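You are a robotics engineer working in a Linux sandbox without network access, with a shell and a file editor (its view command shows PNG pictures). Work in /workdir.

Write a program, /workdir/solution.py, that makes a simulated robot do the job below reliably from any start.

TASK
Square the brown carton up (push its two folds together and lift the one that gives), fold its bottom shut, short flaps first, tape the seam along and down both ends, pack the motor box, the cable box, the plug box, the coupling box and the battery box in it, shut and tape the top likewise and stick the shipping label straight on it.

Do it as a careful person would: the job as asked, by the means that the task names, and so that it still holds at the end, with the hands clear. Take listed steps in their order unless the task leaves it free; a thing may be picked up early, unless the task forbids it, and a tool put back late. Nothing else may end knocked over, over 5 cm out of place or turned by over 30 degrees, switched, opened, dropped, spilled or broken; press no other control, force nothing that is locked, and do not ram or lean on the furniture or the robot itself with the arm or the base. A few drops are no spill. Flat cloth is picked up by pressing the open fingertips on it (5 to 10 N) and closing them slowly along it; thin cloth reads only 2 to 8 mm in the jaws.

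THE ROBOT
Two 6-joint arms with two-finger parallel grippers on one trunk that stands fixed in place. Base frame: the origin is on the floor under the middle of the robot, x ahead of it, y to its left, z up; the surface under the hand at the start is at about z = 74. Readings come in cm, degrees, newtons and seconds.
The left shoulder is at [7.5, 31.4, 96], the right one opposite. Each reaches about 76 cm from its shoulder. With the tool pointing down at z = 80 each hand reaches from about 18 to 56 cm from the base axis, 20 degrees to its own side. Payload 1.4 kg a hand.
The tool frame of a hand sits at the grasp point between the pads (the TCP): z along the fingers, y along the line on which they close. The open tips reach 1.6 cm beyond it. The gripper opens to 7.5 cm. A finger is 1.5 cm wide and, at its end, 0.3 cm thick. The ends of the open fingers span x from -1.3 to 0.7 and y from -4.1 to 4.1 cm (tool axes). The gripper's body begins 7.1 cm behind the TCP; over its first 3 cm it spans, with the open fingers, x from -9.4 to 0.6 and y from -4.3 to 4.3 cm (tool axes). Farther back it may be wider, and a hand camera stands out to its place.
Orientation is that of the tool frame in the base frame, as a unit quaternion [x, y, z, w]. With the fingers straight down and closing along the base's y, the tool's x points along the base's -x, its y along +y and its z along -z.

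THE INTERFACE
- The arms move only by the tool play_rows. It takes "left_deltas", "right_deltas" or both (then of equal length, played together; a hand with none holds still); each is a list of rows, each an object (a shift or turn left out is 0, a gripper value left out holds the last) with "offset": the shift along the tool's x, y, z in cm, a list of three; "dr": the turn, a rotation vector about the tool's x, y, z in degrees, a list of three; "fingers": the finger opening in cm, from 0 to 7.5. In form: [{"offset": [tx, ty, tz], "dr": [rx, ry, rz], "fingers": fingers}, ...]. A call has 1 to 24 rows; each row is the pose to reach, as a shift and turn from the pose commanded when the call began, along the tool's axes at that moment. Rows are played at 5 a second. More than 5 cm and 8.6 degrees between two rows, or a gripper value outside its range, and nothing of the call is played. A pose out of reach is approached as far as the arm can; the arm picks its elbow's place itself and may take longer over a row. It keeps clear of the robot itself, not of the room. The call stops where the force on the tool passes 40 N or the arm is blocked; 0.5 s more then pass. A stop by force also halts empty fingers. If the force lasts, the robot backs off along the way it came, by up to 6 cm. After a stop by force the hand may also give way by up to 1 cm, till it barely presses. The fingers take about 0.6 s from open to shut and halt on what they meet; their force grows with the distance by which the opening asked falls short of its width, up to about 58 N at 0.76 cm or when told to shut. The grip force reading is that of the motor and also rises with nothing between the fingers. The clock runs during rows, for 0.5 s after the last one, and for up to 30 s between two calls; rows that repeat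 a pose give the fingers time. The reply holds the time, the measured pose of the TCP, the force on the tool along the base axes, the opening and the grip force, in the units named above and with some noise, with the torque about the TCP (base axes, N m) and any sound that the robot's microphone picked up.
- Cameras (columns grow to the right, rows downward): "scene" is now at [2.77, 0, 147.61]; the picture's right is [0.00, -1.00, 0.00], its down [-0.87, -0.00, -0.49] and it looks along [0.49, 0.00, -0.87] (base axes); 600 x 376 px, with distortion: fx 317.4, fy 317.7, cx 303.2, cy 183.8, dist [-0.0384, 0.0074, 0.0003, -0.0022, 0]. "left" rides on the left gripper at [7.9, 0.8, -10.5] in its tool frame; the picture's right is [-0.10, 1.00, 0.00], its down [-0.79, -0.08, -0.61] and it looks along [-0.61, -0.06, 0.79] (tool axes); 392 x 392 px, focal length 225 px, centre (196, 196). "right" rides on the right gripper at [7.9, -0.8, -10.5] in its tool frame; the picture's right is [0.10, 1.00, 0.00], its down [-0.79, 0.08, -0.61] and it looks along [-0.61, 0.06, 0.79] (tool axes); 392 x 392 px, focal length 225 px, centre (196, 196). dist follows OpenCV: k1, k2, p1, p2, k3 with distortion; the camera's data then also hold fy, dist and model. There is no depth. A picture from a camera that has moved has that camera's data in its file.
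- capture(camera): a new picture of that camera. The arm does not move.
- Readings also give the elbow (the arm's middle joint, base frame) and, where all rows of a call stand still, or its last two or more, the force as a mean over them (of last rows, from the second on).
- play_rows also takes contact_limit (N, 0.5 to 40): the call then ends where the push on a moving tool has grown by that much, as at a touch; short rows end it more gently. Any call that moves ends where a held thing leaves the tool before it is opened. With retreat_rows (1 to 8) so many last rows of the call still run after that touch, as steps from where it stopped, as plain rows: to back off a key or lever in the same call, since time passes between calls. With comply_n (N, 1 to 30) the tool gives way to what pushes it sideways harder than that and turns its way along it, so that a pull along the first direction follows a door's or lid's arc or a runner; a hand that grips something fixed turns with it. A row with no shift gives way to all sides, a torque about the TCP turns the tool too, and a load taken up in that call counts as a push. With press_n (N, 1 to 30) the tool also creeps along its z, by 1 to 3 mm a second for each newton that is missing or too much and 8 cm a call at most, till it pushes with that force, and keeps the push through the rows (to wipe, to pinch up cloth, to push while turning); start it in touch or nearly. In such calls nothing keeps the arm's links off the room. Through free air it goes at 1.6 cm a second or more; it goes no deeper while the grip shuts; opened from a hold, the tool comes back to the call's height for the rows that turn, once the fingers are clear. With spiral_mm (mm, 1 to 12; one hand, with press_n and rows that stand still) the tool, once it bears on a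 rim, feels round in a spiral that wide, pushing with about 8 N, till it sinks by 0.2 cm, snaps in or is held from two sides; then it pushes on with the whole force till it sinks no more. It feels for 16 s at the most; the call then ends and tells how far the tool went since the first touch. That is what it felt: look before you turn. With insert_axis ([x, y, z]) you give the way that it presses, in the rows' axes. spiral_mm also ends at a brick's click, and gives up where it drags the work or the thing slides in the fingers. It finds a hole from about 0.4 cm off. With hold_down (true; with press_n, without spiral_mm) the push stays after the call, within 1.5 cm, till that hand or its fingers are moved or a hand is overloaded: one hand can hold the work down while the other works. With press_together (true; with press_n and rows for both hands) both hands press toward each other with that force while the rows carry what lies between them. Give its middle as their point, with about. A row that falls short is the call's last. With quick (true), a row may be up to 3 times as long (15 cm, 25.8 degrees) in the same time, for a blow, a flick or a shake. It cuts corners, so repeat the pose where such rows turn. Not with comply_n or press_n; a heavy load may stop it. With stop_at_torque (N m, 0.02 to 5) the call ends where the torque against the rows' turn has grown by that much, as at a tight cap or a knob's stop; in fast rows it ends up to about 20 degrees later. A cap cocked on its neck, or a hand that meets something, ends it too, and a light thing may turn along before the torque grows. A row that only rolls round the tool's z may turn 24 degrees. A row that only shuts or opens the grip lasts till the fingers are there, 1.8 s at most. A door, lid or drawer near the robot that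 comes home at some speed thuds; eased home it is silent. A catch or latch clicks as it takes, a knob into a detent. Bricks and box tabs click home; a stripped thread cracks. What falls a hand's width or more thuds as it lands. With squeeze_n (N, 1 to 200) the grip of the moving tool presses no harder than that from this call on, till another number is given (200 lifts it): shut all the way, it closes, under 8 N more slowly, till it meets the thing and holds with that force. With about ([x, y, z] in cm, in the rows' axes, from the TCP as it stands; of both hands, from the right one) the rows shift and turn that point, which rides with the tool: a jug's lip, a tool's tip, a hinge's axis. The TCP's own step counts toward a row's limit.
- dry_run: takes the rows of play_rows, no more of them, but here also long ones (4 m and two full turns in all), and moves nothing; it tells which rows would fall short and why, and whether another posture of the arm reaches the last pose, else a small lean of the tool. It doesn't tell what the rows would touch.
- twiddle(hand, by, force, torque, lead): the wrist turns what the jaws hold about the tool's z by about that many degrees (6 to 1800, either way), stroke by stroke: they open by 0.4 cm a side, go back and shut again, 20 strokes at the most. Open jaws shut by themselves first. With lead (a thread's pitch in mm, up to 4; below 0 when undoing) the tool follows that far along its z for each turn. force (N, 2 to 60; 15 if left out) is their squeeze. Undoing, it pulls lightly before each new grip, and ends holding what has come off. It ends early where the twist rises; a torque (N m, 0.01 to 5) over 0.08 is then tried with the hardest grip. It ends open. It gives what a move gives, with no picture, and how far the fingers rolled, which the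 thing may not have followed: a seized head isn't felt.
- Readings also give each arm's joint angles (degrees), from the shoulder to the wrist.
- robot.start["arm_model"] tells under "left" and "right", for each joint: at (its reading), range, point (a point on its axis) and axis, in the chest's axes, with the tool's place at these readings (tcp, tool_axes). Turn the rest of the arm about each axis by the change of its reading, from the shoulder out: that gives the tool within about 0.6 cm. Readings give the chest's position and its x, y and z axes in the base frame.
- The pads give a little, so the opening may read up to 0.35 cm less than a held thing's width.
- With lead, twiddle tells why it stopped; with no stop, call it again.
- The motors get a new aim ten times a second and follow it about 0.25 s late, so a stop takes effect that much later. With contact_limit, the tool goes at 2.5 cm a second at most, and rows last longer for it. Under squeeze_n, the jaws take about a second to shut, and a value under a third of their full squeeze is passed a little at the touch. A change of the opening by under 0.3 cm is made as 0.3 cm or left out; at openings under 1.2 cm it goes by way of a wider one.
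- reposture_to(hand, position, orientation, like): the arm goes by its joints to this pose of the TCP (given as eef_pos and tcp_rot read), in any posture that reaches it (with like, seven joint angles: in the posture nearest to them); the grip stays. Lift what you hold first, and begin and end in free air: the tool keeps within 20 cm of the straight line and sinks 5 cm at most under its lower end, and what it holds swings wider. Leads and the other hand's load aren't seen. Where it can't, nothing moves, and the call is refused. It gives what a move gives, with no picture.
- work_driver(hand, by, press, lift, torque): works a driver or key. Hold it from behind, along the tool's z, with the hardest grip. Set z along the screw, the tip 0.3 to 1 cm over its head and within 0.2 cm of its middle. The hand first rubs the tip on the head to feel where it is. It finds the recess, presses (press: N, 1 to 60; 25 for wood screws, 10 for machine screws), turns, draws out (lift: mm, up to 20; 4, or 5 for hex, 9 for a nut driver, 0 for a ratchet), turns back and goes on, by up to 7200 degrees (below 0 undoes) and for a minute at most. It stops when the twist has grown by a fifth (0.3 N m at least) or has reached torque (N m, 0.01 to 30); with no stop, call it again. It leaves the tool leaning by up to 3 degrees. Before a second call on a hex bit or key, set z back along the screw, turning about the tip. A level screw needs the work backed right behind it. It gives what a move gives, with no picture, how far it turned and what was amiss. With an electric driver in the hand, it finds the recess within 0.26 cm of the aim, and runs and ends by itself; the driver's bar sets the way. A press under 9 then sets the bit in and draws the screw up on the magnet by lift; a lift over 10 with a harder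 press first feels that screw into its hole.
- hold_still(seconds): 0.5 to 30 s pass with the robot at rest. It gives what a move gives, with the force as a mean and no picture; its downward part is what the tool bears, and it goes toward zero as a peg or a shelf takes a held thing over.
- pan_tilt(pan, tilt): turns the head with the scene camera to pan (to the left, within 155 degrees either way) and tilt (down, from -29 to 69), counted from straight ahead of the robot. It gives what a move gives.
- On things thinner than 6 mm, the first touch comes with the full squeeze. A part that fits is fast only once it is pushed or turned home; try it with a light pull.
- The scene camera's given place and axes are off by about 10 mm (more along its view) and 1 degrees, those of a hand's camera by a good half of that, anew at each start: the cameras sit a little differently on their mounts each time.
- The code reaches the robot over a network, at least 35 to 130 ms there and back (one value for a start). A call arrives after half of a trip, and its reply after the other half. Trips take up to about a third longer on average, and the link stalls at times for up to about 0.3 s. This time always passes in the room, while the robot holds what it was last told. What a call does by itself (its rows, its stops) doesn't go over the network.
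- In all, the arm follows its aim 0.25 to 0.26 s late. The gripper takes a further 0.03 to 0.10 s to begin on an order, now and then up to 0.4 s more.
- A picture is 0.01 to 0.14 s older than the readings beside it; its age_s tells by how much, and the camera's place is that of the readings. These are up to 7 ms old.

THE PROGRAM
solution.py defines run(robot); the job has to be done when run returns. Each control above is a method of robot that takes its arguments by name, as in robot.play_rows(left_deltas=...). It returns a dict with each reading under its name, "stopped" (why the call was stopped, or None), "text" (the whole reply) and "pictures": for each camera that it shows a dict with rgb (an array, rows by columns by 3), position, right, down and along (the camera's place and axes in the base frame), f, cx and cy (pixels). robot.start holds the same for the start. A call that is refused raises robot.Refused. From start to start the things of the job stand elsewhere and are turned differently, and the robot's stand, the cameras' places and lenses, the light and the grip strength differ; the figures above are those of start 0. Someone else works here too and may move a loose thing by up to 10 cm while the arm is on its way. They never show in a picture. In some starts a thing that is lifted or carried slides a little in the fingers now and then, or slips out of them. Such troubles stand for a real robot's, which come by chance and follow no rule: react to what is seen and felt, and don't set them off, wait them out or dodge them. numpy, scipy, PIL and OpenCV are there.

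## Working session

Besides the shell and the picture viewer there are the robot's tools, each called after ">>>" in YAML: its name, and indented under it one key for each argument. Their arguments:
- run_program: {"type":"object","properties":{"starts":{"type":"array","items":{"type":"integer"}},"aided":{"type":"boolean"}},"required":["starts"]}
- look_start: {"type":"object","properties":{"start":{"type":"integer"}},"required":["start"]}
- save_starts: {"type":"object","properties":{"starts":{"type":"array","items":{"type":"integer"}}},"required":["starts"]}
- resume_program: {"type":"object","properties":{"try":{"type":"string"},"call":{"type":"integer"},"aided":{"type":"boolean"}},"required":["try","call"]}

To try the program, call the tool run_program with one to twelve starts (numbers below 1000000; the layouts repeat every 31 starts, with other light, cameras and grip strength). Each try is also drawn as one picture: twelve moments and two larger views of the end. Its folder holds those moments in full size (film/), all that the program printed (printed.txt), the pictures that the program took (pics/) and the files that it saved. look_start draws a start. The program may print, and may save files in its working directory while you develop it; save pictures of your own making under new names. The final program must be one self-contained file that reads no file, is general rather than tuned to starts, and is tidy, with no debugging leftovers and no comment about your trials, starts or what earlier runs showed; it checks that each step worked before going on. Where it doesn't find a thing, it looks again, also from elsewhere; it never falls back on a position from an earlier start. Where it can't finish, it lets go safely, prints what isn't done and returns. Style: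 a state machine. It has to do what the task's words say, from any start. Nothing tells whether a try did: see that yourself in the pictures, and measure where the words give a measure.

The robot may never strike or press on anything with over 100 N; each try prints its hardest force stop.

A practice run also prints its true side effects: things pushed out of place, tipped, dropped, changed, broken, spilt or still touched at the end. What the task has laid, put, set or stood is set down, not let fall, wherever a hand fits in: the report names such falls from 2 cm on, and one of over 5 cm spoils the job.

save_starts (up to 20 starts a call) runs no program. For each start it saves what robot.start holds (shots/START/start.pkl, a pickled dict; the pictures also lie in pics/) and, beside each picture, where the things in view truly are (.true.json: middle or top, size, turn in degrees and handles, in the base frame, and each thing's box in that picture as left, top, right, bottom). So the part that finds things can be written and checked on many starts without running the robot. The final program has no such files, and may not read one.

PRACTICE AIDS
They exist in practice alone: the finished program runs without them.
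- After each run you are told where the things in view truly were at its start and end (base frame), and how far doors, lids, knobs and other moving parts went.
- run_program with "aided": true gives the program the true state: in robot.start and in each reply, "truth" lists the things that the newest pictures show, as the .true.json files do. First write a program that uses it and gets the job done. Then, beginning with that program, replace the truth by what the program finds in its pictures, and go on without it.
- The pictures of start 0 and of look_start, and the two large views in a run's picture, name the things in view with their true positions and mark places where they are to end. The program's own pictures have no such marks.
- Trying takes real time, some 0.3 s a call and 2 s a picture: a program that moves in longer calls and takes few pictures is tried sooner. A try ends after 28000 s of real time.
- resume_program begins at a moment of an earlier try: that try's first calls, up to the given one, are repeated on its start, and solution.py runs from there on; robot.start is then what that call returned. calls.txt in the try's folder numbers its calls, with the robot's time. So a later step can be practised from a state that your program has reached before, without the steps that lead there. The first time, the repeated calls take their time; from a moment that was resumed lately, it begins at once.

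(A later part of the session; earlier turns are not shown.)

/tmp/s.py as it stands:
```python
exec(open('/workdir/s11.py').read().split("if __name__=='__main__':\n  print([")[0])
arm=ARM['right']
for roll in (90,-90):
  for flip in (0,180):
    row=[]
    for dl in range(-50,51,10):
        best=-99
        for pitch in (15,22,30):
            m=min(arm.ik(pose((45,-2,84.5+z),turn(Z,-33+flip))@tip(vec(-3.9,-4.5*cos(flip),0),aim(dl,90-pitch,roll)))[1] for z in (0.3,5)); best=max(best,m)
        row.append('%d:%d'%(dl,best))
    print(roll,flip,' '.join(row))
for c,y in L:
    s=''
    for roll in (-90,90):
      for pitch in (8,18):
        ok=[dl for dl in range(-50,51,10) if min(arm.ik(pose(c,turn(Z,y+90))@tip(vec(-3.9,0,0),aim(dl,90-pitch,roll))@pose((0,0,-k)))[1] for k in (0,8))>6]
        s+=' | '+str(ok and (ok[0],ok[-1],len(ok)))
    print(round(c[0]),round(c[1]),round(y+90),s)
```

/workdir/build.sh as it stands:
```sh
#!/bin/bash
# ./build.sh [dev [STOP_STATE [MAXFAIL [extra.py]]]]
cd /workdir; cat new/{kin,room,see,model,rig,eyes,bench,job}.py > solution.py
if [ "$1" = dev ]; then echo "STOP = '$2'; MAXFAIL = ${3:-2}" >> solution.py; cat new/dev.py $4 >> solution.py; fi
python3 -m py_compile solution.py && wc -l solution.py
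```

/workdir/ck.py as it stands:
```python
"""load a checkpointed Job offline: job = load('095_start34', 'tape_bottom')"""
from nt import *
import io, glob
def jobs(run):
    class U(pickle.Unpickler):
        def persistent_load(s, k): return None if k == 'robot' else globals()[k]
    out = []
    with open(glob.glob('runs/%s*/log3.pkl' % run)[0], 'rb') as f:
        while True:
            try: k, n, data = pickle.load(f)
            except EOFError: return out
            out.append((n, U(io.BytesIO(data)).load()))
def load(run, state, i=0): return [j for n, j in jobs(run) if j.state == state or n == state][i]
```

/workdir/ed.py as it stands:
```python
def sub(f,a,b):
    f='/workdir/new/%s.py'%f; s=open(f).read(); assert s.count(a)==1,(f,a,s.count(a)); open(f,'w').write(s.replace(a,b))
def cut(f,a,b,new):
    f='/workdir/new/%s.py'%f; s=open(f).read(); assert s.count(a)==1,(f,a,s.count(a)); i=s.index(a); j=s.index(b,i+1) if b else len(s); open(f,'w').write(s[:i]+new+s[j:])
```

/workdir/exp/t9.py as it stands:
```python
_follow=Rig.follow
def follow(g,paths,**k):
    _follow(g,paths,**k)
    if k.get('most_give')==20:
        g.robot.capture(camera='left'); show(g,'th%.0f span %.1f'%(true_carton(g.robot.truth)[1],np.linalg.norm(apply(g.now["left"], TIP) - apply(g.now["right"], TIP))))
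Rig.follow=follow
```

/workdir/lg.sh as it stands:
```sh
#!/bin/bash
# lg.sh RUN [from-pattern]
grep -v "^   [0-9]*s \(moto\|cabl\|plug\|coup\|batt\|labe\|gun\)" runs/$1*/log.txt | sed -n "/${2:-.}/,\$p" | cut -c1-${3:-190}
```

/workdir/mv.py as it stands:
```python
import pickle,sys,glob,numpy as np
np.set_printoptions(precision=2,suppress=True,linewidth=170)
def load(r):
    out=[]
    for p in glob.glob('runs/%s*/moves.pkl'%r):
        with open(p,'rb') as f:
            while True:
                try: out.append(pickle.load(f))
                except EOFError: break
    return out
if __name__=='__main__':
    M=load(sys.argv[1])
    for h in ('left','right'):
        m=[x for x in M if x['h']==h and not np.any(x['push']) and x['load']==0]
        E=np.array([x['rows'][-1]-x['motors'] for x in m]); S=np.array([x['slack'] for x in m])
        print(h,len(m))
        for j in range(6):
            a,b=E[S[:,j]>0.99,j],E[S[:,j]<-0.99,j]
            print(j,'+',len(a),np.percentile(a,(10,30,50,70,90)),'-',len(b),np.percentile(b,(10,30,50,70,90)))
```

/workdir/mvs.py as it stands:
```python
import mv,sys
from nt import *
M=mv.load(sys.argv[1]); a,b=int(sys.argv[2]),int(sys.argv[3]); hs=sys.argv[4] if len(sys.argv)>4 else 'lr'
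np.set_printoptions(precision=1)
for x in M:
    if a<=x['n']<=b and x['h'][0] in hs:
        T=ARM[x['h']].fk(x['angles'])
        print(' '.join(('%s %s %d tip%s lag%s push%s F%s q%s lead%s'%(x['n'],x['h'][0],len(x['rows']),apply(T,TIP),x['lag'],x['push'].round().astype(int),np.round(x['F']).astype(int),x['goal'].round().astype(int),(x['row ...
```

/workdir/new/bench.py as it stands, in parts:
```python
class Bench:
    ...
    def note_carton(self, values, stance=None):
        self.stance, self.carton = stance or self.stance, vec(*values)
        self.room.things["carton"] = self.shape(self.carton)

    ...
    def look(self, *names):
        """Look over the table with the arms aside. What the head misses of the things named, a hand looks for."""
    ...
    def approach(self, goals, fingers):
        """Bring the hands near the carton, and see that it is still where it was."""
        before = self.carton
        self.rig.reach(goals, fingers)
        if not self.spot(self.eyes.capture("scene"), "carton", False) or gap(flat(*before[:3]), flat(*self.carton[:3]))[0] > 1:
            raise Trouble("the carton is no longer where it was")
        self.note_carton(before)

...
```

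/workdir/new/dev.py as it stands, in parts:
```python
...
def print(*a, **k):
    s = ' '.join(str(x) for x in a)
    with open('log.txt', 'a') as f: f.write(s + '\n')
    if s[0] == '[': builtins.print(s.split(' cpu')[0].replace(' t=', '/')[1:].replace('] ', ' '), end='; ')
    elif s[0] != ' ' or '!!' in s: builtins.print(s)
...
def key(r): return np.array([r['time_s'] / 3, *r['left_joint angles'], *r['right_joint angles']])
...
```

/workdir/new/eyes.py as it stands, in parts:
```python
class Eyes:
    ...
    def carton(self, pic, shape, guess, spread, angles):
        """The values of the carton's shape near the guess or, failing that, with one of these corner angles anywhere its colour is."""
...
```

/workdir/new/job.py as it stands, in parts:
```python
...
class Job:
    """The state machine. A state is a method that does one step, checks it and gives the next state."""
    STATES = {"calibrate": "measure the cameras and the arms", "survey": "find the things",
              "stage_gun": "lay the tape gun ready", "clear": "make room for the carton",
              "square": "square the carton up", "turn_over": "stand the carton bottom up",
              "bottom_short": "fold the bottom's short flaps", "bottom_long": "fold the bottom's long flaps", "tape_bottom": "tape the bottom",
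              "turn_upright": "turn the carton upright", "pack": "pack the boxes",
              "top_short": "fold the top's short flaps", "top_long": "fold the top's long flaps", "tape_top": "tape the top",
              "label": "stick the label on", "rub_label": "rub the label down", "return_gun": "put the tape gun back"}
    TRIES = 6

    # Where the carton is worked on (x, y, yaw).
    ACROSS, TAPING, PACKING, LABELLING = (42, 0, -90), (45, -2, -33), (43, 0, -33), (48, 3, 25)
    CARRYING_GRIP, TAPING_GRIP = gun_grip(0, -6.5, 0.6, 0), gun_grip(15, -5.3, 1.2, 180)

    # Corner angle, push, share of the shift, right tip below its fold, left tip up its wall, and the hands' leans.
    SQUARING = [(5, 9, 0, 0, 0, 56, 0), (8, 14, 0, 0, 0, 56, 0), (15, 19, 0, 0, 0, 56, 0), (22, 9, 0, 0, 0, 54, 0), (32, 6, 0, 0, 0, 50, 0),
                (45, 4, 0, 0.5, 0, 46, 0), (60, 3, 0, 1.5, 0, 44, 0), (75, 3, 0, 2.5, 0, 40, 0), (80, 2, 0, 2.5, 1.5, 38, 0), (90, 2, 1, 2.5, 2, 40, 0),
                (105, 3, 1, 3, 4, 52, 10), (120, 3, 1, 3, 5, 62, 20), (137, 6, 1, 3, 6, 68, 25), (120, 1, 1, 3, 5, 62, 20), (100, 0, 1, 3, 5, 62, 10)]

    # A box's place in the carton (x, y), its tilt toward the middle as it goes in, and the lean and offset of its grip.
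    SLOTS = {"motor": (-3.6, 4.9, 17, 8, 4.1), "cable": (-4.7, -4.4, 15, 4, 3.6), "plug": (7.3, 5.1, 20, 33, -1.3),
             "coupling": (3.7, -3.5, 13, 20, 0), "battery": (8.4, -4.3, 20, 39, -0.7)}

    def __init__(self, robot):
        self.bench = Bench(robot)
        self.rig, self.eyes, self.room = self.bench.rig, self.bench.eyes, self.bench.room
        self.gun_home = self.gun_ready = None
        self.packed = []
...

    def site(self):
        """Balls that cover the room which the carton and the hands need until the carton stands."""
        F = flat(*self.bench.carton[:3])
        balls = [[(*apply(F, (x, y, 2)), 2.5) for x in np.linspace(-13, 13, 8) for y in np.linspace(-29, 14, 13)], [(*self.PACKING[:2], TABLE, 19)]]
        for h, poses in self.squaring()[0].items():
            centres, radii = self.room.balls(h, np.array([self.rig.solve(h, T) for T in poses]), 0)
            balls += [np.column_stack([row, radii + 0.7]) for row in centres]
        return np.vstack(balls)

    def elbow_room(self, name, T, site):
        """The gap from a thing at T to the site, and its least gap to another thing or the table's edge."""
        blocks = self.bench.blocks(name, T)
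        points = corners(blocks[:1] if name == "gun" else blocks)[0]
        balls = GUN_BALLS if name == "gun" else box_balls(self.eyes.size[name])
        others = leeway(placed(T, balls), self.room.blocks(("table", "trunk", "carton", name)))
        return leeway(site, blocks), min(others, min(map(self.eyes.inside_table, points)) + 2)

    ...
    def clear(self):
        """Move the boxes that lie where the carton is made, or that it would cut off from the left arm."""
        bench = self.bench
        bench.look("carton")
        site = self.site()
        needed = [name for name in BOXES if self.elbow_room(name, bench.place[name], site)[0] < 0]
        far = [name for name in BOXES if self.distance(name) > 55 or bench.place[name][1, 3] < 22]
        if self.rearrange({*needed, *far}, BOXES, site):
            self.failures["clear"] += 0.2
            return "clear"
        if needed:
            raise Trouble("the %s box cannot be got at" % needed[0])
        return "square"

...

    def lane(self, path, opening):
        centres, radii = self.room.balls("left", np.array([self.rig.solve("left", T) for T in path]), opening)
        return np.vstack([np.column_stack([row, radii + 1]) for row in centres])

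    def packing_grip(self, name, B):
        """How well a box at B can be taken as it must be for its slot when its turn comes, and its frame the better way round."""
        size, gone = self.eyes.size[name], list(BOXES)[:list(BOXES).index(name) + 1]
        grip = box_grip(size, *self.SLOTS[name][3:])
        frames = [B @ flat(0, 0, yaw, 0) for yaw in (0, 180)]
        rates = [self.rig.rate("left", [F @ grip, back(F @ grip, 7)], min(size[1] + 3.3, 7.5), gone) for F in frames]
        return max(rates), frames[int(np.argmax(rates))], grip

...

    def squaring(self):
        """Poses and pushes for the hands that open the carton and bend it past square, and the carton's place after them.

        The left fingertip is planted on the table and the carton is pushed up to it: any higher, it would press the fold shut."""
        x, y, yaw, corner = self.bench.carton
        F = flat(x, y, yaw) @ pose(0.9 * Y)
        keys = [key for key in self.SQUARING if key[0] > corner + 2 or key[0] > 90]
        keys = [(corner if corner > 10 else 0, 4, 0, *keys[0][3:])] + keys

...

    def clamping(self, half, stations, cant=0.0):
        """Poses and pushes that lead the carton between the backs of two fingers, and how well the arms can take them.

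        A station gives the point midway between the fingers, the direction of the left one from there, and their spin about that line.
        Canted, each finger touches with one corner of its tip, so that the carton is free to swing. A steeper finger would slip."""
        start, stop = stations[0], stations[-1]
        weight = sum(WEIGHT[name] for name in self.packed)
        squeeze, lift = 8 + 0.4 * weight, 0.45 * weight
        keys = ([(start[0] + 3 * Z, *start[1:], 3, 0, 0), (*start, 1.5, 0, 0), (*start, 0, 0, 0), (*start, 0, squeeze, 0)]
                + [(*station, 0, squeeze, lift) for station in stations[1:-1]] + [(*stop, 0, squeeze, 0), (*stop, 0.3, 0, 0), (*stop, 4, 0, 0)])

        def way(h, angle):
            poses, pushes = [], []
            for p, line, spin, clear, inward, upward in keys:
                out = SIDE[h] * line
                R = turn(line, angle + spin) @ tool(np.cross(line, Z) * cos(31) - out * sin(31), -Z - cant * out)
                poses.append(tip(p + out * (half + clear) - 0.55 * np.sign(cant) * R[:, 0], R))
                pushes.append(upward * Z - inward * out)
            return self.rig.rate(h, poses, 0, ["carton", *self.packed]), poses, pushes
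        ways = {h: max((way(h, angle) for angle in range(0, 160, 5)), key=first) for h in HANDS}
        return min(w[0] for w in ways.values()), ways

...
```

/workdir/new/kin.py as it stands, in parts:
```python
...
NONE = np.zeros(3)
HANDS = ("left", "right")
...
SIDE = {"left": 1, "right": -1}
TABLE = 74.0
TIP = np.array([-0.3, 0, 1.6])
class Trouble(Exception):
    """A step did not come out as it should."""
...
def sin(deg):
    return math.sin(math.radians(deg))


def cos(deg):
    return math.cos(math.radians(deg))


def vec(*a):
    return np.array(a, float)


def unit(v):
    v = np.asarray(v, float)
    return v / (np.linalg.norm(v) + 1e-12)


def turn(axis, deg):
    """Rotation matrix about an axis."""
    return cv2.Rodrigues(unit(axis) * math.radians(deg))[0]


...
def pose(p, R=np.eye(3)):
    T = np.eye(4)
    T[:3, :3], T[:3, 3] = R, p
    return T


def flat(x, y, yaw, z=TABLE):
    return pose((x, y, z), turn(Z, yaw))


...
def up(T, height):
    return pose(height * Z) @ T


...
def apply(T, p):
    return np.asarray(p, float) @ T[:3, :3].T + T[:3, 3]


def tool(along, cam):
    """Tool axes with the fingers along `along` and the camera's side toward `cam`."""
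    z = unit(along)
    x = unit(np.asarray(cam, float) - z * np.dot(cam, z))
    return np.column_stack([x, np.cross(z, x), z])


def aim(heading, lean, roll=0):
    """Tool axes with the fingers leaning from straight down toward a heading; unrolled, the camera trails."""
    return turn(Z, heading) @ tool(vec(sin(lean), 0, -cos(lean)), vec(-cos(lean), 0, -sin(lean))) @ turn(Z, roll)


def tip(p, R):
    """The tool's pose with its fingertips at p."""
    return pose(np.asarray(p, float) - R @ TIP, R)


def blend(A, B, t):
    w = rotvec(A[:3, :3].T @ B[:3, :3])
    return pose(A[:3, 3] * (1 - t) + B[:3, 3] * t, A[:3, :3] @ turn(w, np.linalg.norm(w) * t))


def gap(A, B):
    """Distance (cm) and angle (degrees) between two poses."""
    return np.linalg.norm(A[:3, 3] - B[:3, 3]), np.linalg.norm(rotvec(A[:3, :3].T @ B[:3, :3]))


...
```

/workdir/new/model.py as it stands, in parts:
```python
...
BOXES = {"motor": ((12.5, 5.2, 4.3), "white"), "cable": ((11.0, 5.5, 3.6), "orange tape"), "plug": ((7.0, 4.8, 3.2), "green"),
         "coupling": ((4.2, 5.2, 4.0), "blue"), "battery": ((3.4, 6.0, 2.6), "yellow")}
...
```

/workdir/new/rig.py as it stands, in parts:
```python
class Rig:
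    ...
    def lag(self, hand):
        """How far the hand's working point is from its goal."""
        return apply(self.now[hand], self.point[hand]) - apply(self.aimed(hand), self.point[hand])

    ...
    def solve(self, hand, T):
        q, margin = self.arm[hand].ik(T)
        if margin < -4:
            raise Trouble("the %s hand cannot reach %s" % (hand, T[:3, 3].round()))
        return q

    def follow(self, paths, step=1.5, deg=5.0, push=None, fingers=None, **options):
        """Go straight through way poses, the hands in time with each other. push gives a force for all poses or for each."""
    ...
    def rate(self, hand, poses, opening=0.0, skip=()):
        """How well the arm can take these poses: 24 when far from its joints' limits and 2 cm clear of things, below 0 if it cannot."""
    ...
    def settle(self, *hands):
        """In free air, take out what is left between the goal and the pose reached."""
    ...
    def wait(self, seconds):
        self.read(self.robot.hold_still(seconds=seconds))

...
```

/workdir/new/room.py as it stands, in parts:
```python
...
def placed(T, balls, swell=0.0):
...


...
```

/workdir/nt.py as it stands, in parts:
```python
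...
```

View /workdir/view/a.png

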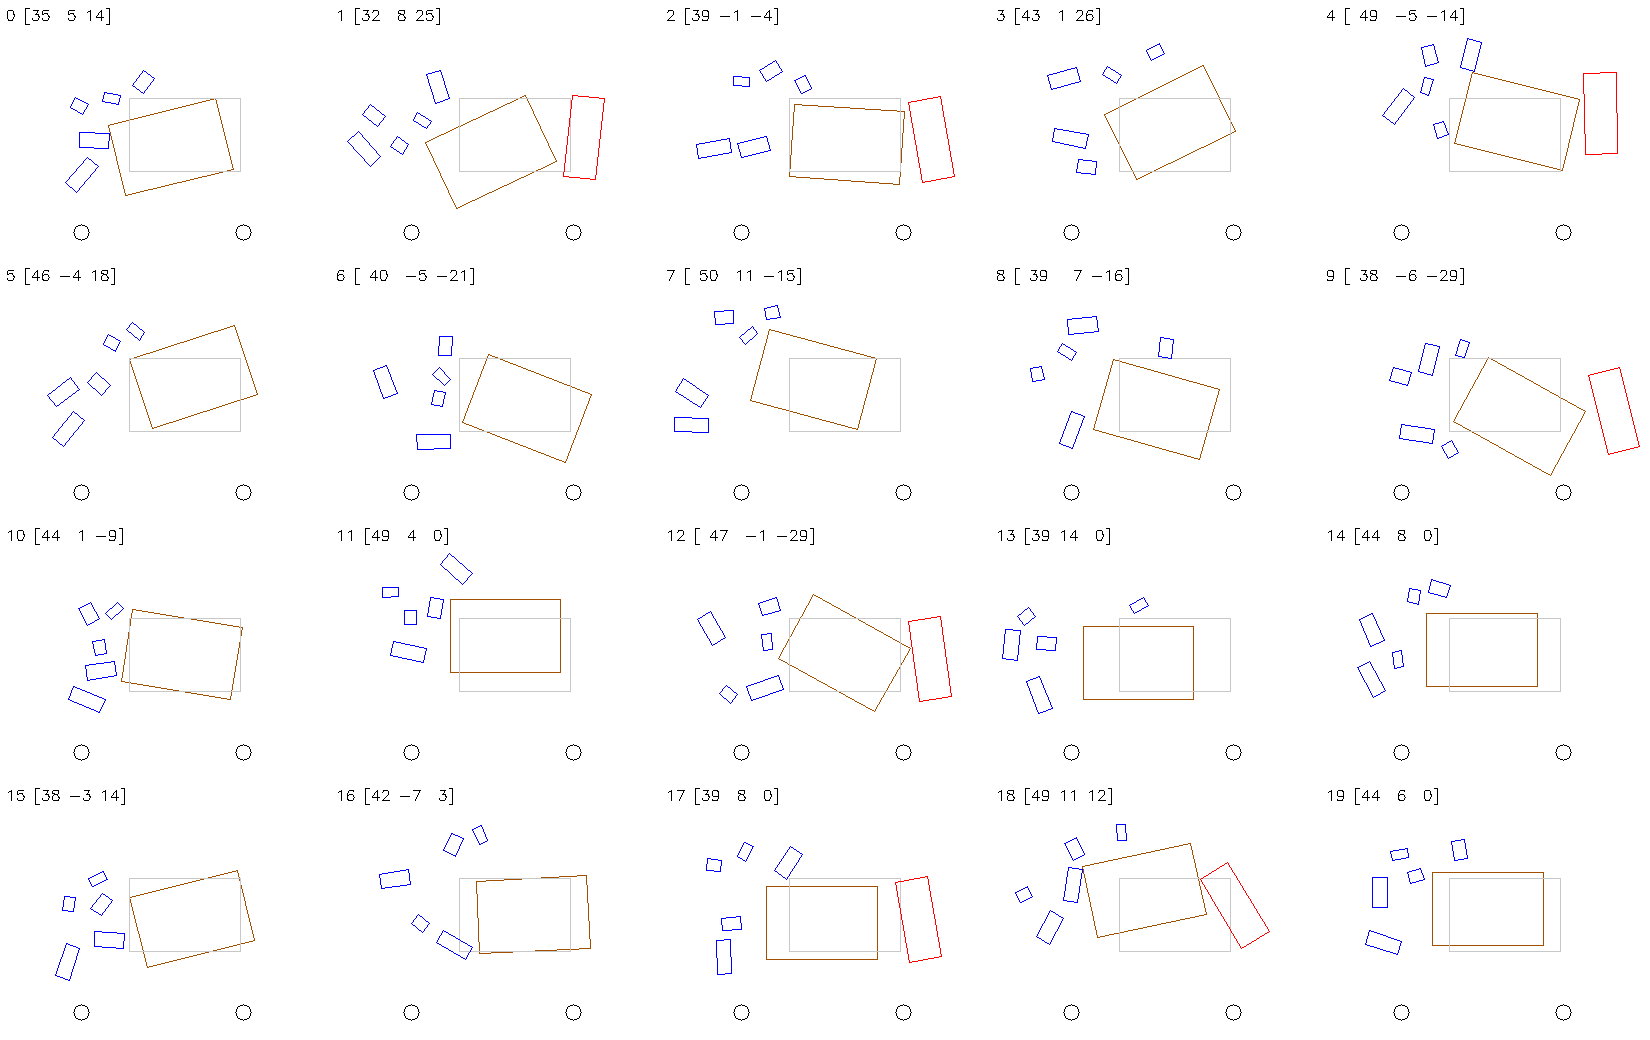

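```bash
cd /workdir && cp -r new new_b125 && cat > a_.py <<'E'
from ck import *
j=load('125_start40','square'); rig=j.rig
def plan(F,h,keys):
    poses=[]
    for angle, force, share, depth, rise, *leans in keys:
        r = 17 - depth * (angle > 90); along=0
        left = vec(along, 12.3 - rise * cos(angle), 0.1 + rise * sin(angle))
        right = vec(along, -11.8 - r * cos(angle) - 0.15 * depth, max(r * sin(angle) - depth * (angle <= 90) - 0.3, 0.1))
        p,R=(left, aim(- 90, leans[0], -90)) if h=='left' else (right, tool(vec(0, sin(leans[1]), -cos(leans[1])), -X))
        poses.append(F@tip(p,R))
    return rig.rate(h,poses,0,["table","carton","gun",*BOXES])
keys=[(0,4,0,0,0,56,0)]+j.SQUARING
for yaw in (-10,0,10,20):
  for y in (-3,0,3):
    print(yaw,y,[ '%d: %.0f %.0f'%(x,plan(flat(x,y,yaw),'left',keys),plan(flat(x,y,yaw),'right',keys)) for x in (36,39,42,45)])
E
python3 a_.py; ./lg.sh 125_start31 turn_over 200 | head -50
```

```text
-10 -3 ['36: 24 24', '39: 24 24', '42: 24 24', '45: 24 24']
-10 0 ['36: 24 24', '39: 24 24', '42: 23 24', '45: 12 24']
-10 3 ['36: 24 24', '39: 20 24', '42: 12 24', '45: -100 22']
0 -3 ['36: 24 24', '39: 24 24', '42: 24 24', '45: 24 22']
0 0 ['36: 24 24', '39: 24 24', '42: 24 24', '45: 24 20']
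0 3 ['36: 24 24', '39: 24 24', '42: 24 23', '45: 24 16']
10 -3 ['36: 24 24', '39: 24 24', '42: 24 24', '45: 24 17']
10 0 ['36: 24 24', '39: 24 24', '42: 24 21', '45: 24 13']
10 3 ['36: 24 24', '39: 24 24', '42: 24 18', '45: 24 8']
20 -3 ['36: -16 24', '39: 20 24', '42: 24 19', '45: 24 8']
20 0 ['36: -16 24', '39: 20 22', '42: 24 15', '45: 24 1']
20 3 ['36: -16 24', '39: 20 19', '42: 24 10', '45: 24 -100']
[192 t=301] turn_over cpu28
   193s carton [35  4 14 84] e[-0.7  0.3 -0. ] 0 tilt0 th87  q0.73
   208s carton [ 41   0 -88 103   0   0   3   3] e[-0.4  0.2 -0. ] -0 tilt0 th76  q0.69
[209 t=341] bottom_short cpu31
   210s carton [ 41   0 -88 103   0   0   3   2] e[-0.4  0.1 -0. ] 0 tilt0 th76  q0.68
Could not fold the bottom's short flaps: the near flap does not give.
[223 t=373] bottom_short cpu33
   224s carton [ 43  -8 -80  95  -2  24  -4   9] e[-0.5  0.3 -0. ] 1 tilt0 th88 rb74 q0.73
   238s carton [ 42   0 -91  88   0  28  -4  15] e[-0.5 -0.  -0. ] 0 tilt0 th92 lb15 q0.79
[249 t=428] bottom_long cpu36
   251s carton [ 42 -10 -89  94  -1  92  -4  92] e[-0.4  0.  -0. ] 1 tilt0 th87 rb73 q0.88
   263s carton [ 44  -4 -47  91  -1  92  -4 110]  q0.82
   280s carton [ 45  -2 -33  90  -2  93  -4  98]  q0.75
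Could not fold the bottom's long flaps: the left flap does not give.
[292 t=520] bottom_long cpu42
   293s carton [ 50   2 -35  93   0  93   0  98]  q0.68
   310s carton [ 45  -2 -34  95   2  94   0 102]  q0.73
Could not fold the bottom's long flaps: the left flap does not give.
   !! call 315 stopped: stopped in row 2 (left hand): the arm was blocked (hand on something outside); the commanded pose is now the measured one
[322 t=577] bottom_long cpu46
   323s carton [ 49  -1 -43  93   2  94   0 102]  q0.71
   340s carton [ 43  -6 -27  94   2  94  -1 102]  q0.65
   356s carton [ 43  -5 -30  94   2  94  -1  99]  q0.78
   373s carton [ 42  -7 -28  94   2  94  -2  99]  q0.74
   390s carton [ 43  -5 -29  94   1  94  -1  99]  q0.74
Could not fold the bottom's long flaps: the carton does not come to its place.
[411 t=743] bottom_long cpu58
```

```bash
cd /workdir && cat > e_.py <<'E'
from ed import *
sub('job','''"clear": "make room for the carton",
''','''"clear": "make room for the carton", "slide": "slide the flat carton to its place",
''')
sub('job','''    ACROSS, TAPING, PACKING, LABELLING = (42, 0, -90),''','''    OPENING, ACROSS, TAPING, PACKING, LABELLING = (41, 0, 2), (42, 0, -90),''')
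cut('job','    def site(self):','    def elbow_room','''    def site(self):
        """Balls that cover the room which the carton and the hands need until the carton stands."""
        sheet = [(x, y, 2, 2.5) for x in np.linspace(-12.5, 12.5, 8) for y in np.linspace(-28.5, 13, 13)]
        balls = [placed(F, np.array(sheet)) for F in self.slide_frames()] + [[(*self.PACKING[:2], TABLE, 19)]]
        for h, poses in self.squaring(*self.OPENING, 0)[0].items():
            centres, radii = self.room.balls(h, np.array([self.rig.solve(h, T) for T in poses]), 0)
            balls += [np.column_stack([row, radii + 0.7]) for row in centres]
        return np.vstack(balls)

''')
sub('job','''            raise Trouble("the %s box cannot be got at" % needed[0])
        return "square"''','''            raise Trouble("the %s box cannot be got at" % needed[0])
        return "square" if self.laid_out() else "slide"''')
cut('job','    def squaring(self):','    def clamping','''    def laid_out(self):
        return self.bench.carton[3] > 10 or np.all(np.array(gap(flat(*self.bench.carton[:3]), flat(*self.OPENING))) < (2.5, 6))

    def slide_frames(self):
        return [blend(flat(*self.bench.carton[:3]), flat(*self.OPENING), t) for t in np.linspace(0, 1, 4)]

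    def slide(self):
        """Press on the flat carton with the backs of the fingers, which grip, and slide it to where both hands lie right for squaring."""
        bench, rig, frames = self.bench, self.rig, self.slide_frames()

        def plan(h, x, heading, roll):
            path = [tip(apply(F, (x, 13 * SIDE[h] - 8.5, 0.7)), aim(heading, 54, roll)) for F in frames]
            path = [up(path[0], 5), up(path[0], 1.2), path[0], *path, path[-1], up(path[-1], 4)]
            return rig.rate(h, path, 0, ["table", "carton"]) - abs(x), path
        paths = {h: max((plan(h, x, SIDE[h] * heading, roll) for x in (0, -5) for heading in range(-75, 0, 15) for roll in (-90, 90)), key=first)[1]
                 for h in HANDS}
        pushes = {h: [-4 * Z] * 2 + [2.5 * unit(path[-2][:3, 3] - path[2][:3, 3]) - 4 * Z] * 3 + [NONE] * 2 for h, path in paths.items()}
        self.failures["slide"] += 0.5
        bench.approach({h: paths[h][0] for h in HANDS}, dict.fromkeys(HANDS, 0))
        rig.follow({h: paths[h][1:2] for h in HANDS})
        rig.settle(*HANDS)
        rig.follow({h: paths[h][2:] for h in HANDS}, step=1, push=pushes)
        bench.note_carton((*self.OPENING, bench.carton[3]))
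        return "clear"

    def squaring(self, x, y, yaw, corner):
        """Poses and pushes for the hands that open the carton and bend it past square.

        The left fingertip is planted on the table and the carton is pushed up to it: any higher, it would press the fold shut."""
        F = flat(x, y, yaw) @ pose(0.9 * Y)
        keys = [key for key in self.SQUARING if key[0] > corner + 2 or key[0] > 90]
        poses, pushes = ({h: [] for h in HANDS} for _ in range(2))
        for angle, force, depth, rise, *leans in [(corner if corner > 10 else 0, 4, *keys[0][2:])] + keys:
            r = 17 - depth * (angle > 90)
            left = vec(0, 12.3 - rise * cos(angle), 0.1 + rise * sin(angle))
            right = vec(0, -11.8 - r * cos(angle) - 0.15 * depth, max(r * sin(angle) - depth * (angle <= 90) - 0.3, 0.1))
            push = F[:3, :3] @ unit(right - left) * force
            poses["left"].append(F @ tip(left, aim(-90, leans[0], -90)))
            poses["right"].append(F @ tip(right, aim(90, leans[1], 90)))
            pushes["left"].append(push - np.interp(angle, (22, 60), (7, 2)) * (rise == 0) * Z)
            pushes["right"].append(-push - 2 * (angle == 0) * Z)
        for h in HANDS:
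            out, (wide, down) = F[:3, 1] * SIDE[h], (0, 7) if h == "left" and corner < 70 else (2.4, 1.5)
            poses[h] = [pose(wide * out + z * Z) @ poses[h][0] for z in (5, 1.2, 0)] + poses[h] + [pose(7 * out + 2 * Z) @ poses[h][-1]]
            pushes[h] = [NONE, NONE, -down * Z] + pushes[h] + [NONE]
        return poses, pushes

    def square(self):
        """Push the folds together, lift the right one, and bend the walls past square so that they stay."""
        bench, rig = self.bench, self.rig
        bench.look("carton")
        if not self.laid_out():
            return "clear"
        poses, pushes = self.squaring(*bench.carton)

        def go(part, step=1.2):
            """Gives the distance between the fingertips."""
            rig.follow({h: poses[h][part] for h in HANDS}, step=step, deg=4, push={h: pushes[h][part] for h in HANDS}, most_give=20)
            return np.linalg.norm(apply(rig.now["left"], TIP) - apply(rig.now["right"], TIP))
        bench.approach({h: poses[h][0] for h in HANDS}, dict.fromkeys(HANDS, 0))
        go(slice(1, 2))
        rig.settle(*HANDS)
        span = go(slice(2, 4), 0.35)
        if bench.carton[3] < 10:
            if rig.lag("left")[2] > 0.6 or span - go(slice(4, -10), 0.7) < 1.3:
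                go(slice(3, 1, -1))
                raise Trouble("its folds do not give")
            go(slice(-10, -3))
        else:
            go(slice(4, -3))
        rig.wait(3)
        go(slice(-3, None))
        bench.note_carton((*bench.carton[:3], 87))
        bench.look("carton")
        if not 78 < bench.carton[3] < 102:
            raise Trouble("its corners stand at %.0f degrees" % bench.carton[3])
        return "turn_over"

''')
cut('job','    # Corner angle, push, share',"    # A box's place",'''    # Corner angle, push, right tip below its fold, left tip up its wall, and the hands' leans.
    SQUARING = [(5, 9, 0, 0, 56, 0), (8, 14, 0, 0, 56, 0), (15, 19, 0, 0, 56, 0), (22, 9, 0, 0, 54, 0), (32, 6, 0, 0, 50, 0),
                (45, 4, 0.5, 0, 46, 0), (60, 3, 1.5, 0, 44, 0), (75, 3, 2.5, 0, 40, 0), (80, 2, 2.5, 1.5, 38, 0), (90, 2, 2.5, 2, 40, 0),
                (105, 3, 3, 4, 52, 10), (120, 3, 3, 5, 62, 20), (137, 6, 3, 6, 68, 25), (120, 1, 3, 5, 62, 20), (100, 0, 3, 5, 62, 10)]

''')
E
python3 e_.py; cat > a_.py <<'E'
from nt import *
print(tool(vec(0, sin(10), -cos(10)), -X), aim(90,10,90), aim(90,10,-90))
E
python3 a_.py; grep -n "def placed" -A4 new/*.py; ./lg.sh 125_start40 stage_gun 160 | head -40;  ./lg.sh 125_start38 stage_gun 160 | head -30
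```

```text
[[-1.    0.    0.  ]
 [-0.    0.98  0.17]
 [ 0.    0.17 -0.98]] [[-1.   -0.    0.  ]
 [ 0.    0.98  0.17]
 [-0.    0.17 -0.98]] [[ 1.   -0.    0.  ]
 [-0.   -0.98  0.17]
 [-0.   -0.17 -0.98]]
new/room.py:23:def placed(T, balls, swell=0.0):
new/room.py-24-    return np.column_stack([apply(T, balls[:, :3]), balls[:, 3] + swell])
new/room.py-25-
new/room.py-26-
new/room.py-27-def hand_balls(opening):
[63 t=119] stage_gun cpu12
   64s carton [ 38  -6 -29   2] e[-0.3  0.   0. ] 0 tilt0 th2  q0.99
   68H gun(36 -49 15)e(-0.5 -0.1 0.0 1) q0.84
   87s carton [ 38  -7 -29   2] e[-0.3  0.   0. ] 0 tilt0 th2  q0.98
[88 t=152] clear cpu15
   89s carton [ 38  -6 -29   2] e[-0.3  0.   0. ] 0 tilt0 th2  q0.99
   91H coup(22 6 119)e(-0.2 0.2 -0.3 -0) q0.70
Could not make room for the carton: the coupling is no longer where it was.
[97 t=169] clear cpu17
   98s carton [ 38  -6 -29   2] e[-0.3  0.  -0.2] 0 tilt1 th2  q0.99
   100H coup(22 5 120)e(-0.3 -0.1 -0.2 1) q0.91
   105 held coupling [-0.1 -0.  -0. ] [ 0.2  0.1 -0.2] q0.73
[113 t=196] clear cpu20
   115s carton [ 38  -6 -29   2] e[-0.3  0.  -0.2] 0 tilt1 th2  q0.99
   119H cabl(55 19 166)e(-0.1 -0.3 -0.7 -0) q0.94
   124 held cable [ 0.3 -0.1 -0. ] [-0.   1.1 -0.5] q0.81
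[132 t=227] clear cpu22
   134s carton [ 38  -6 -29   2] e[-0.3  0.  -0.2] 0 tilt1 th2  q0.99
   136H batt(59 7 73)e(0.2 -0.2 -0.6 0) q0.97
   141 held battery [ 0.4 -0.1 -0.3] [ 0.1 -4.7 -0.3] q0.63
[152 t=258] clear cpu25
   154s carton [ 38  -6 -29   2] e[-0.3  0.  -0.2] 0 tilt1 th2  q0.99
[155 t=263] square cpu26
   156s carton [ 38  -6 -29   2] e[-0.3  0.  -0.2] 0 tilt1 th2  q0.99
   172s carton [ 35  -9 -25   2] e[-0.2  0.  -0.3] 0 tilt1 th2  q0.98
Could not square the carton up: its corners stand at 2 degrees.
[177 t=308] square cpu30
   178s carton [ 35  -9 -25   2] e[-0.2  0.  -0.3] 0 tilt1 th2  q0.99
   191s carton [ 34  -9 -21   2] e[-0.3  0.  -0.3] 0 tilt1 th2  q0.99
Could not square the carton up: its corners stand at 2 degrees.
[196 t=349] square cpu33
   197s carton [ 34  -9 -21   2] e[-0.2  0.  -0.3] 0 tilt1 th2  q0.99
   210s carton [ 34  -9 -18   2] e[-0.3  0.1 -0.3] 0 tilt1 th2  q0.99
Could not square the carton up: its corners stand at 2 degrees.
[215 t=390] square cpu37
[60 t=103] stage_gun cpu11
   61s carton [ 50  11 -15   1]  q0.99
   66H gun(48 -34 5)e(-0.5 -0.3 0.0 0) q0.78
   79s carton [ 50  11 -15   1]  q0.99
[80 t=133] clear cpu14
   81s carton [ 50  11 -15   1]  q0.99
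   86H batt(64 27 39)e(0.0 0.3 -1.0 -1) q0.93
   94 held battery [ 0.3  0.  -0.1] [-0.4  0.5  0.6] q0.81
[102 t=162] clear cpu16
   104s carton [ 50  11 -15   1]  q0.99
   106H coup(73 19 12)e(0.1 0.2 -0.9 -0) q0.61
   114 held coupling - q0.26
[122 t=195] clear cpu20
   124s carton [ 50  11 -15   1]  q0.99
   129H plug(71 36 93)e(0.0 0.0 -1.0 1) q0.83
[135 t=216] clear cpu22
   137s carton [ 49  11 -15   1]  q0.99
   142H plug(58 36 90)e(-0.4 0.1 -0.7 -1) q0.78
   150 held plug [-0.3 -0.  -0.1] [-0.2 -1.2 -0.1] q0.83
[158 t=250] clear cpu25
   160s carton [ 50  11 -15   1]  q0.99
[161 t=254] square cpu25
   162s carton [ 49  11 -15   1]  q0.99
Could not square the carton up: its folds do not give.
[180 t=290] square cpu28
   181s carton [ 50  12 -16   1]  q0.98
Could not square the carton up: its folds do not give.
[196 t=321] square cpu30
   197s carton [ 50  12 -17   1]  q0.99
Could not square the carton up: its folds do not give.
```

```bash
cd /workdir && ./build.sh dev bottom_long 3 exp/t9.py
```

```text
2057 solution.py
```

>>> resume_program:
  try: "125_start38"
  call: 161
  aided: true

```text
start 38: the program ran to its end; ended at 427 s after 91 calls; force stops 0; side effects: none; picture: runs/126_start38/film.png
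truly, at the start (base frame, cm): brown carton middle [49.9, 11.3, 74.2], turned -105.0 degrees; motor box middle [30.9, 48.3, 76.1], turned 88.0 degrees; brown carton inside top [45.6, 12.5, 82.8], turned -105.0 degrees; cable box middle [42.6, 48.2, 75.8], turned -124.0 degrees; plug box middle [70.8, 36.2, 75.6], turned 92.0 degrees; coupling box middle [72.4, 18.5, 76.0], turned 102.0 degrees; battery box middle [64.1, 27.1, 75.3], turned 130.0 degrees; shipping label middle [71.2, -26.2, 81.5], turned -102.0 degrees; brown carton back bottom flap middle [36.5, -2.7, 75.2], turned to 0.0 degrees (shut 90.0, open 0.0); brown carton back wall middle [45.6, -5.1, 75.2], turned to 178.0 degrees (shut 90.0, open 0.0); brown carton front bottom flap middle [40.8, 13.7, 74.2], turned to 0.0 degrees (shut 90.0, open 0.0); brown carton left bottom flap middle [42.1, 17.0, 74.9], turned to 0.0 degrees (shut 90.0, open 0.0); brown carton back top flap middle [54.6, -7.5, 75.2], turned to 0.0 degrees (shut 90.0, open 0.0); brown carton left wall middle [50.8, 14.7, 74.9], turned to 2.0 degrees (shut 90.0, open 0.0); brown carton front top flap middle [59.0, 9.0, 74.2], turned to 0.0 degrees (shut 90.0, open 0.0); brown carton left top flap middle [59.5, 12.5, 74.9], turned to 0.0 degrees (shut 90.0, open 0.0)
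truly, at the end (base frame, cm): brown carton middle [49.9, 11.1, 74.2], turned -105.0 degrees; motor box middle [30.9, 48.3, 76.1], turned 88.0 degrees; brown carton inside top [45.6, 12.3, 82.8], turned -105.0 degrees; cable box middle [42.6, 48.2, 75.8], turned -124.0 degrees; plug box middle [32.8, 62.5, 75.6], turned 52.0 degrees; battery box middle [57.0, 49.8, 75.3], turned 112.0 degrees; shipping label middle [71.2, -26.2, 81.5], turned -102.0 degrees; brown carton front bottom flap middle [40.9, 13.6, 74.2], turned to 0.1 degrees (shut 90.0, open 0.0); brown carton back bottom flap middle [36.4, -2.8, 75.1], turned to 0.4 degrees (shut 90.0, open 0.0); brown carton left bottom flap middle [42.2, 16.9, 74.8], turned to 0.3 degrees (shut 90.0, open 0.0); brown carton back wall middle [45.4, -5.3, 75.2], turned to 178.0 degrees (shut 90.0, open 0.0); brown carton left wall middle [50.8, 14.5, 74.9], turned to 2.0 degrees (shut 90.0, open 0.0); red tape gun middle [37.3, -39.6, 76.9], turned 45.0 degrees; brown carton right wall middle [44.5, -8.7, 74.5], turned to 2.0 degrees (shut 90.0, open 0.0); brown carton right top flap middle [53.2, -11.0, 74.5], turned to 0.1 degrees (shut 90.0, open 0.0); brown carton front top flap middle [59.0, 8.7, 74.2], turned to 0.0 degrees (shut 90.0, open 0.0)
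truly, parts that move: brown carton back bottom flap turns from 90 (shut) to 0 (open) degrees: 0 at the start, 0 to 0.4 on the way, 0.4 at the end; brown carton back wall turns from 90 (shut) to 0 (open) degrees: 178 at the start, 178 to 178 on the way, 178 at the end; brown carton front bottom flap turns from 90 (shut) to 0 (open) degrees: 0 at the start, 0 to 0.1 on the way, 0.1 at the end; brown carton left bottom flap turns from 90 (shut) to 0 (open) degrees: 0 at the start, 0 to 0.3 on the way, 0.3 at the end; brown carton back top flap turns from 90 (shut) to 0 (open) degrees: 0 at the start, 0 to 0 on the way, 0 at the end; brown carton left wall turns from 90 (shut) to 0 (open) degrees: 2 at the start, 2 to 2 on the way, 2 at the end; brown carton front top flap turns from 90 (shut) to 0 (open) degrees: 0 at the start, 0 to 0 on the way, 0 at the end; brown carton left top flap turns from 90 (shut) to 0 (open) degrees: 0 at the start, 0 to 0 on the way, 0 at the end
162/255 square; 164/257 clear; 166/258 slide; 177/278 clear; 181/288 slide; 193/309 clear; 197/318 slide; 209/339 clear; 213/348 slide; 222/367 clear; 226/376 slide; 237/397 clear; 241/406 slide; 252/427 clear;
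```

```bash
cd /workdir && python3 mvs.py 126 168 177 | cut -c1-200; ./lg.sh 126 slide 160 | head -12
```

```text
168 l 30 tip[49.9 16.2 80.1] lag[0.2 0. 0.1] push[0 0 0] F[-6 0 3] q[-2 49 93 21 38 21] lead[1 1 -1 -1 -1 1]
168 r 30 tip[45.7 -9.6 79.7] lag[-0. -0. -0.1] push[0 0 0] F[1 0 4] q[ 26 30 144 -47 75 -101] lead[1 1 0 -1 -1 -1]
169 l 2 tip[50. 16.2 80.1] lag[0.3 -0. 0.1] push[0 0 0] F[-7 0 3] q[-2 49 93 21 38 21] lead[0 1 -1 -1 -1 -1]
170 l 2 tip[49.7 16.2 79.9] lag[0. -0. -0.] push[0 0 0] F[0 1 2] q[-2 49 93 21 38 21] lead[0 1 1 -1 -1 1]
172 l 3 tip[49.5 16.1 76.1] lag[-0.2 -0.1 -0.1] push[0 0 0] F[-1 1 4] q[-2 54 93 15 38 21] lead[0 1 0 -1 -1 1]
172 r 3 tip[45.7 -9.5 75.8] lag[-0.1 0.1 -0.2] push[0 0 0] F[-3 -2 4] q[ 26 40 143 -56 75 -101] lead[0 1 -1 -2 -1 -1]
173 l 2 tip[49.7 16.2 76. ] lag[-0.1 -0. -0.1] push[0 0 0] F[-3 0 3] q[-2 54 93 15 38 21] lead[0 1 0 -1 -1 0]
173 r 2 tip[46.1 -9.3 76.3] lag[0.3 0.3 0.3] push[0 0 0] F[-2 -1 4] q[ 26 40 143 -56 75 -101] lead[0 1 -1 -1 -1 -1]
174 r 2 tip[45.3 -9.7 75.6] lag[-0.4 -0.1 -0.4] push[0 0 0] F[1 -1 2] q[ 26 40 143 -56 75 -101] lead[0 1 0 1 -1 1]
175 r 2 tip[45.9 -9.7 76.1] lag[0.1 -0.1 0. ] push[0 0 0] F[-1 -3 4] q[ 26 40 143 -56 75 -101] lead[0 1 -1 -1 1 1]
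176 l 24 tip[39.9 4.8 78.9] lag[-0.1 -0.3 -0. ] push[0 0 0] F[5 0 -4] q[16 37 125 -17 46 45] lead[0 -1 0 2 1 1]
176 r 24 tip[43.9 -21.8 79.1] lag[0.4 -0.3 0.3] push[0 0 0] F[2 0 -4] q[ 2 27 155 -48 57 -119] lead[0 -1 1 2 -1 -1]
[166 t=258] slide cpu1
[177 t=278] clear cpu2
   180s carton [ 50  11 -15   1]  q0.98
[181 t=288] slide cpu3
[193 t=309] clear cpu3
   196s carton [ 49  11 -15   1]  q0.98
[197 t=318] slide cpu4
[209 t=339] clear cpu5
   212s carton [ 50  11 -15   1]  q0.98
[213 t=348] slide cpu5
[222 t=367] clear cpu6
   225s carton [ 50  11 -15   1]  q0.98
```

```bash
cd /workdir && cat > e_.py <<'E'
from ed import *
cut('job','    def site(self):','    def elbow_room','''    def site(self):
        """Balls that cover the room which the carton and the hands need until the carton stands."""
        frames, ways = self.sliding()
        sheet = np.array([(x, y, 2, 2.5) for x in np.linspace(-12.5, 12.5, 8) for y in np.linspace(-28.5, 12, 13)])
        hands = [self.lane(paths[h], 0, h, 0.7) for paths in (ways, self.squaring(*self.OPENING, 0)[0]) for h in HANDS]
        return np.vstack([placed(F, sheet) for F in frames] + hands + [(*self.PACKING[:2], TABLE, 19)])

''')
cut('job','    def lane(self','    def packing_grip','''    def lane(self, path, opening, hand="left", swell=1.0):
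        centres, radii = self.room.balls(hand, np.array([self.rig.solve(hand, T) for T in path]), opening)
        return np.vstack([np.column_stack([row, radii + swell]) for row in centres])

''')
cut('job','    def slide_frames(self):','    def squaring','''    def sliding(self):
        """The frames of the flat carton on the way to its place, and the poses of the hands that lead it by its folds."""
        frames = [blend(flat(*self.bench.carton[:3]), flat(*self.OPENING), t) for t in np.linspace(0, 1, 4)]
        keys = [(frames[0], 2, 5), (frames[0], 2, 1.2), (frames[0], 2, 0.1), *((F, 0, 0.1) for F in frames), (frames[-1], 1, 0.2), (frames[-1], 2, 4)]

        def way(h, along, pitch):
            R = turn(Y, -pitch) @ aim(0, 0)
            path = [F @ tip((along, SIDE[h] * (20.9 + clear) - 8.5, z + 0.7 * abs(sin(pitch))), R) for F, clear, z in keys]
            return min(self.rig.rate(h, path, 0, ["table", "carton", "gun", *BOXES]), 16) - abs(pitch) / 3 - abs(along) / 4, path
        options = [{h: max((way(h, along, pitch) for pitch in range(-20, 31, 10)), key=first) for h in HANDS} for along in (0, -8, 8)]
        ways = max(options, key=lambda ways: min(map(first, ways.values())))
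        return frames, {h: ways[h][1] for h in HANDS}

    def slide(self):
        """Bring the flat carton to where both hands lie right for squaring it."""
        bench, rig = self.bench, self.rig
        frames, ways = self.sliding()
        self.failures["slide"] += 0.5
        bench.approach({h: ways[h][0] for h in HANDS}, dict.fromkeys(HANDS, 0))
        rig.follow({h: ways[h][1:2] for h in HANDS})
        rig.settle(*HANDS)
        pushes = {h: [-1.5 * Z] + [-5 * SIDE[h] * F[:3, 1] - 0.5 * Z for F in frames] + [NONE] * 2 for h in HANDS}
        rig.follow({h: ways[h][2:] for h in HANDS}, step=0.7, deg=2, push=pushes)
        bench.note_carton((*self.OPENING, bench.carton[3]))
        return "clear"

''')
E
python3 e_.py; sed -n 110,125p new/kin.py; ./build.sh dev bottom_long 3 exp/t9.py
```

```text
def tip(p, R):
    """The tool's pose with its fingertips at p."""
    return pose(np.asarray(p, float) - R @ TIP, R)


def blend(A, B, t):
    w = rotvec(A[:3, :3].T @ B[:3, :3])
    return pose(A[:3, 3] * (1 - t) + B[:3, 3] * t, A[:3, :3] @ turn(w, np.linalg.norm(w) * t))


def gap(A, B):
    """Distance (cm) and angle (degrees) between two poses."""
    return np.linalg.norm(A[:3, 3] - B[:3, 3]), np.linalg.norm(rotvec(A[:3, :3].T @ B[:3, :3]))


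class Arm:
2059 solution.py
```

>>> resume_program:
  try: "125_start38"
  call: 161
  aided: true

```text
start 38: the program ran to its end; ended at 378 s after 65 calls; force stops 0; side effects: none; picture: runs/127_start38/film.png
truly, at the start (base frame, cm): brown carton middle [49.9, 11.3, 74.2], turned -105.0 degrees; motor box middle [30.9, 48.3, 76.1], turned 88.0 degrees; brown carton inside top [45.6, 12.5, 82.8], turned -105.0 degrees; cable box middle [42.6, 48.2, 75.8], turned -124.0 degrees; plug box middle [70.8, 36.2, 75.6], turned 92.0 degrees; coupling box middle [72.4, 18.5, 76.0], turned 102.0 degrees; battery box middle [64.1, 27.1, 75.3], turned 130.0 degrees; shipping label middle [71.2, -26.2, 81.5], turned -102.0 degrees; brown carton back bottom flap middle [36.5, -2.7, 75.2], turned to 0.0 degrees (shut 90.0, open 0.0); brown carton back wall middle [45.6, -5.1, 75.2], turned to 178.0 degrees (shut 90.0, open 0.0); brown carton front bottom flap middle [40.8, 13.7, 74.2], turned to 0.0 degrees (shut 90.0, open 0.0); brown carton left bottom flap middle [42.1, 17.0, 74.9], turned to 0.0 degrees (shut 90.0, open 0.0); brown carton back top flap middle [54.6, -7.5, 75.2], turned to 0.0 degrees (shut 90.0, open 0.0); brown carton left wall middle [50.8, 14.7, 74.9], turned to 2.0 degrees (shut 90.0, open 0.0); brown carton front top flap middle [59.0, 9.0, 74.2], turned to 0.0 degrees (shut 90.0, open 0.0); brown carton left top flap middle [59.5, 12.5, 74.9], turned to 0.0 degrees (shut 90.0, open 0.0)
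truly, at the end (base frame, cm): brown carton middle [33.4, 0.3, 87.6], turned -90.0 degrees; motor box middle [30.9, 48.3, 76.1], turned 88.0 degrees; brown carton inside top [42.1, 0.3, 92.1], turned -90.0 degrees; cable box middle [42.6, 48.2, 75.8], turned -124.0 degrees; plug box middle [32.8, 62.5, 75.6], turned 52.0 degrees; coupling box middle [49.1, 64.7, 76.0], turned 130.0 degrees; battery box middle [57.0, 49.8, 75.3], turned 112.0 degrees; shipping label middle [71.2, -26.2, 81.5], turned -102.0 degrees; brown carton left bottom flap middle [41.9, 7.9, 91.7], turned to 98.4 degrees (shut 90.0, open 0.0); brown carton right bottom flap middle [42.2, -7.9, 91.7], turned to 98.8 degrees (shut 90.0, open 0.0); brown carton front bottom flap middle [33.4, 0.3, 97.0], turned to -0.2 degrees (shut 90.0, open 0.0); brown carton left wall middle [42.0, 12.2, 87.6], turned to 87.7 degrees (shut 90.0, open 0.0); brown carton back bottom flap middle [50.8, -0.3, 97.0], turned to -0.2 degrees (shut 90.0, open 0.0); brown carton right wall middle [42.1, -12.2, 87.6], turned to 87.7 degrees (shut 90.0, open 0.0); brown carton back wall middle [50.7, -0.3, 87.6], turned to 92.3 degrees (shut 90.0, open 0.0); brown carton left top flap middle [42.0, 12.2, 78.7], turned to 0.0 degrees (shut 90.0, open 0.0)
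truly, parts that move: brown carton back bottom flap turns from 90 (shut) to 0 (open) degrees: 0 at the start, -0.2 to 0.1 on the way, -0.2 at the end; brown carton back wall turns from 90 (shut) to 0 (open) degrees: 178 at the start, 45 to 178 on the way, 92.3 at the end; brown carton front bottom flap turns from 90 (shut) to 0 (open) degrees: 0 at the start, -0.2 to 0.1 on the way, -0.2 at the end; brown carton left bottom flap turns from 90 (shut) to 0 (open) degrees: 0 at the start, 0 to 157.3 on the way, 98.4 at the end; brown carton back top flap turns from 90 (shut) to 0 (open) degrees: 0 at the start, 0 to 3.4 on the way, 1.8 at the end; brown carton left wall turns from 90 (shut) to 0 (open) degrees: 2 at the start, 2 to 135 on the way, 87.7 at the end; brown carton front top flap turns from 90 (shut) to 0 (open) degrees: 0 at the start, 0 to 0.3 on the way, 0.2 at the end; brown carton left top flap turns from 90 (shut) to 0 (open) degrees: 0 at the start, 0 to 0 on the way, 0 at the end
162/255 square; 164/256 clear; 166/258 slide; 175/276 clear; 178/282 square; 200/318 turn_over; 217/355 bottom_short; 226/378 bottom_long;
```

```bash
cd /workdir && ./lg.sh 127 slide 190 | head -50
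```

```text
[166 t=258] slide cpu1
[175 t=276] clear cpu2
   177s carton [41  0  2  0]  q0.98
[178 t=282] square cpu2
   179s carton [41  0  2  1]  q0.98
   186 th2 span 43.6 l [40.4 12.9 75.2] lag[-0.4  0.  -0.1] F[-4. -0.  2.] | r [ 42.  -30.7  75.2] lag[-0.1 -0.1 -0.1] F[ 1. -2.  2.]
   190 th2 span 41.0 l [40.7 13.1 73.8] lag[-0.2  0.2 -0.3] F[-6.  6. 12.] | r [ 41.9 -27.9  73.6] lag[-0.1  0.3 -0.5] F[-3. -4.  2.]
   192 th45 span 37.8 l [41.3 12.9 73.9] lag[ 0.4  0.  -0.2] F[ 6.  5. -2.] | r [ 41.9 -23.2  85.1] lag[ 0.1  0.1 -0.1] F[ 1. -4. -3.]
   194 th135 span 17.7 l [40.6 17.1 78. ] lag[-0.2 -0.2 -0.2] F[-6. -1. -1.] | r [41.   0.6 84.6] lag[-0.3  2.   1.3] F[ 0. -3.  7.]
   197 th87 span 37.9 l [40.9 20.8 81. ] lag[0.2 0.  0. ] F[-6. -3.  2.] | r [ 41.5 -16.2  89.4] lag[-0.1  0.  -0.1] F[8. 2. 1.]
   199s carton [41  4  3 85] e[-0.3  0.1  0. ] 0 tilt0 th87  q0.67
[200 t=318] turn_over cpu4
   201s carton [41  4  3 84] e[-0.3  0.2  0. ] 0 tilt0 th87  q0.67
   216s carton [ 42   0 -90  93   0   1   5   2] e[-0.1 -0.1 -0. ] 0 tilt0 th87  q0.76
[217 t=355] bottom_short cpu5
   218s carton [ 42   0 -90  93   0   1   5   2] e[-0.1 -0.  -0. ] 0 tilt0 th87  q0.77
[226 t=378] bottom_long cpu6
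```

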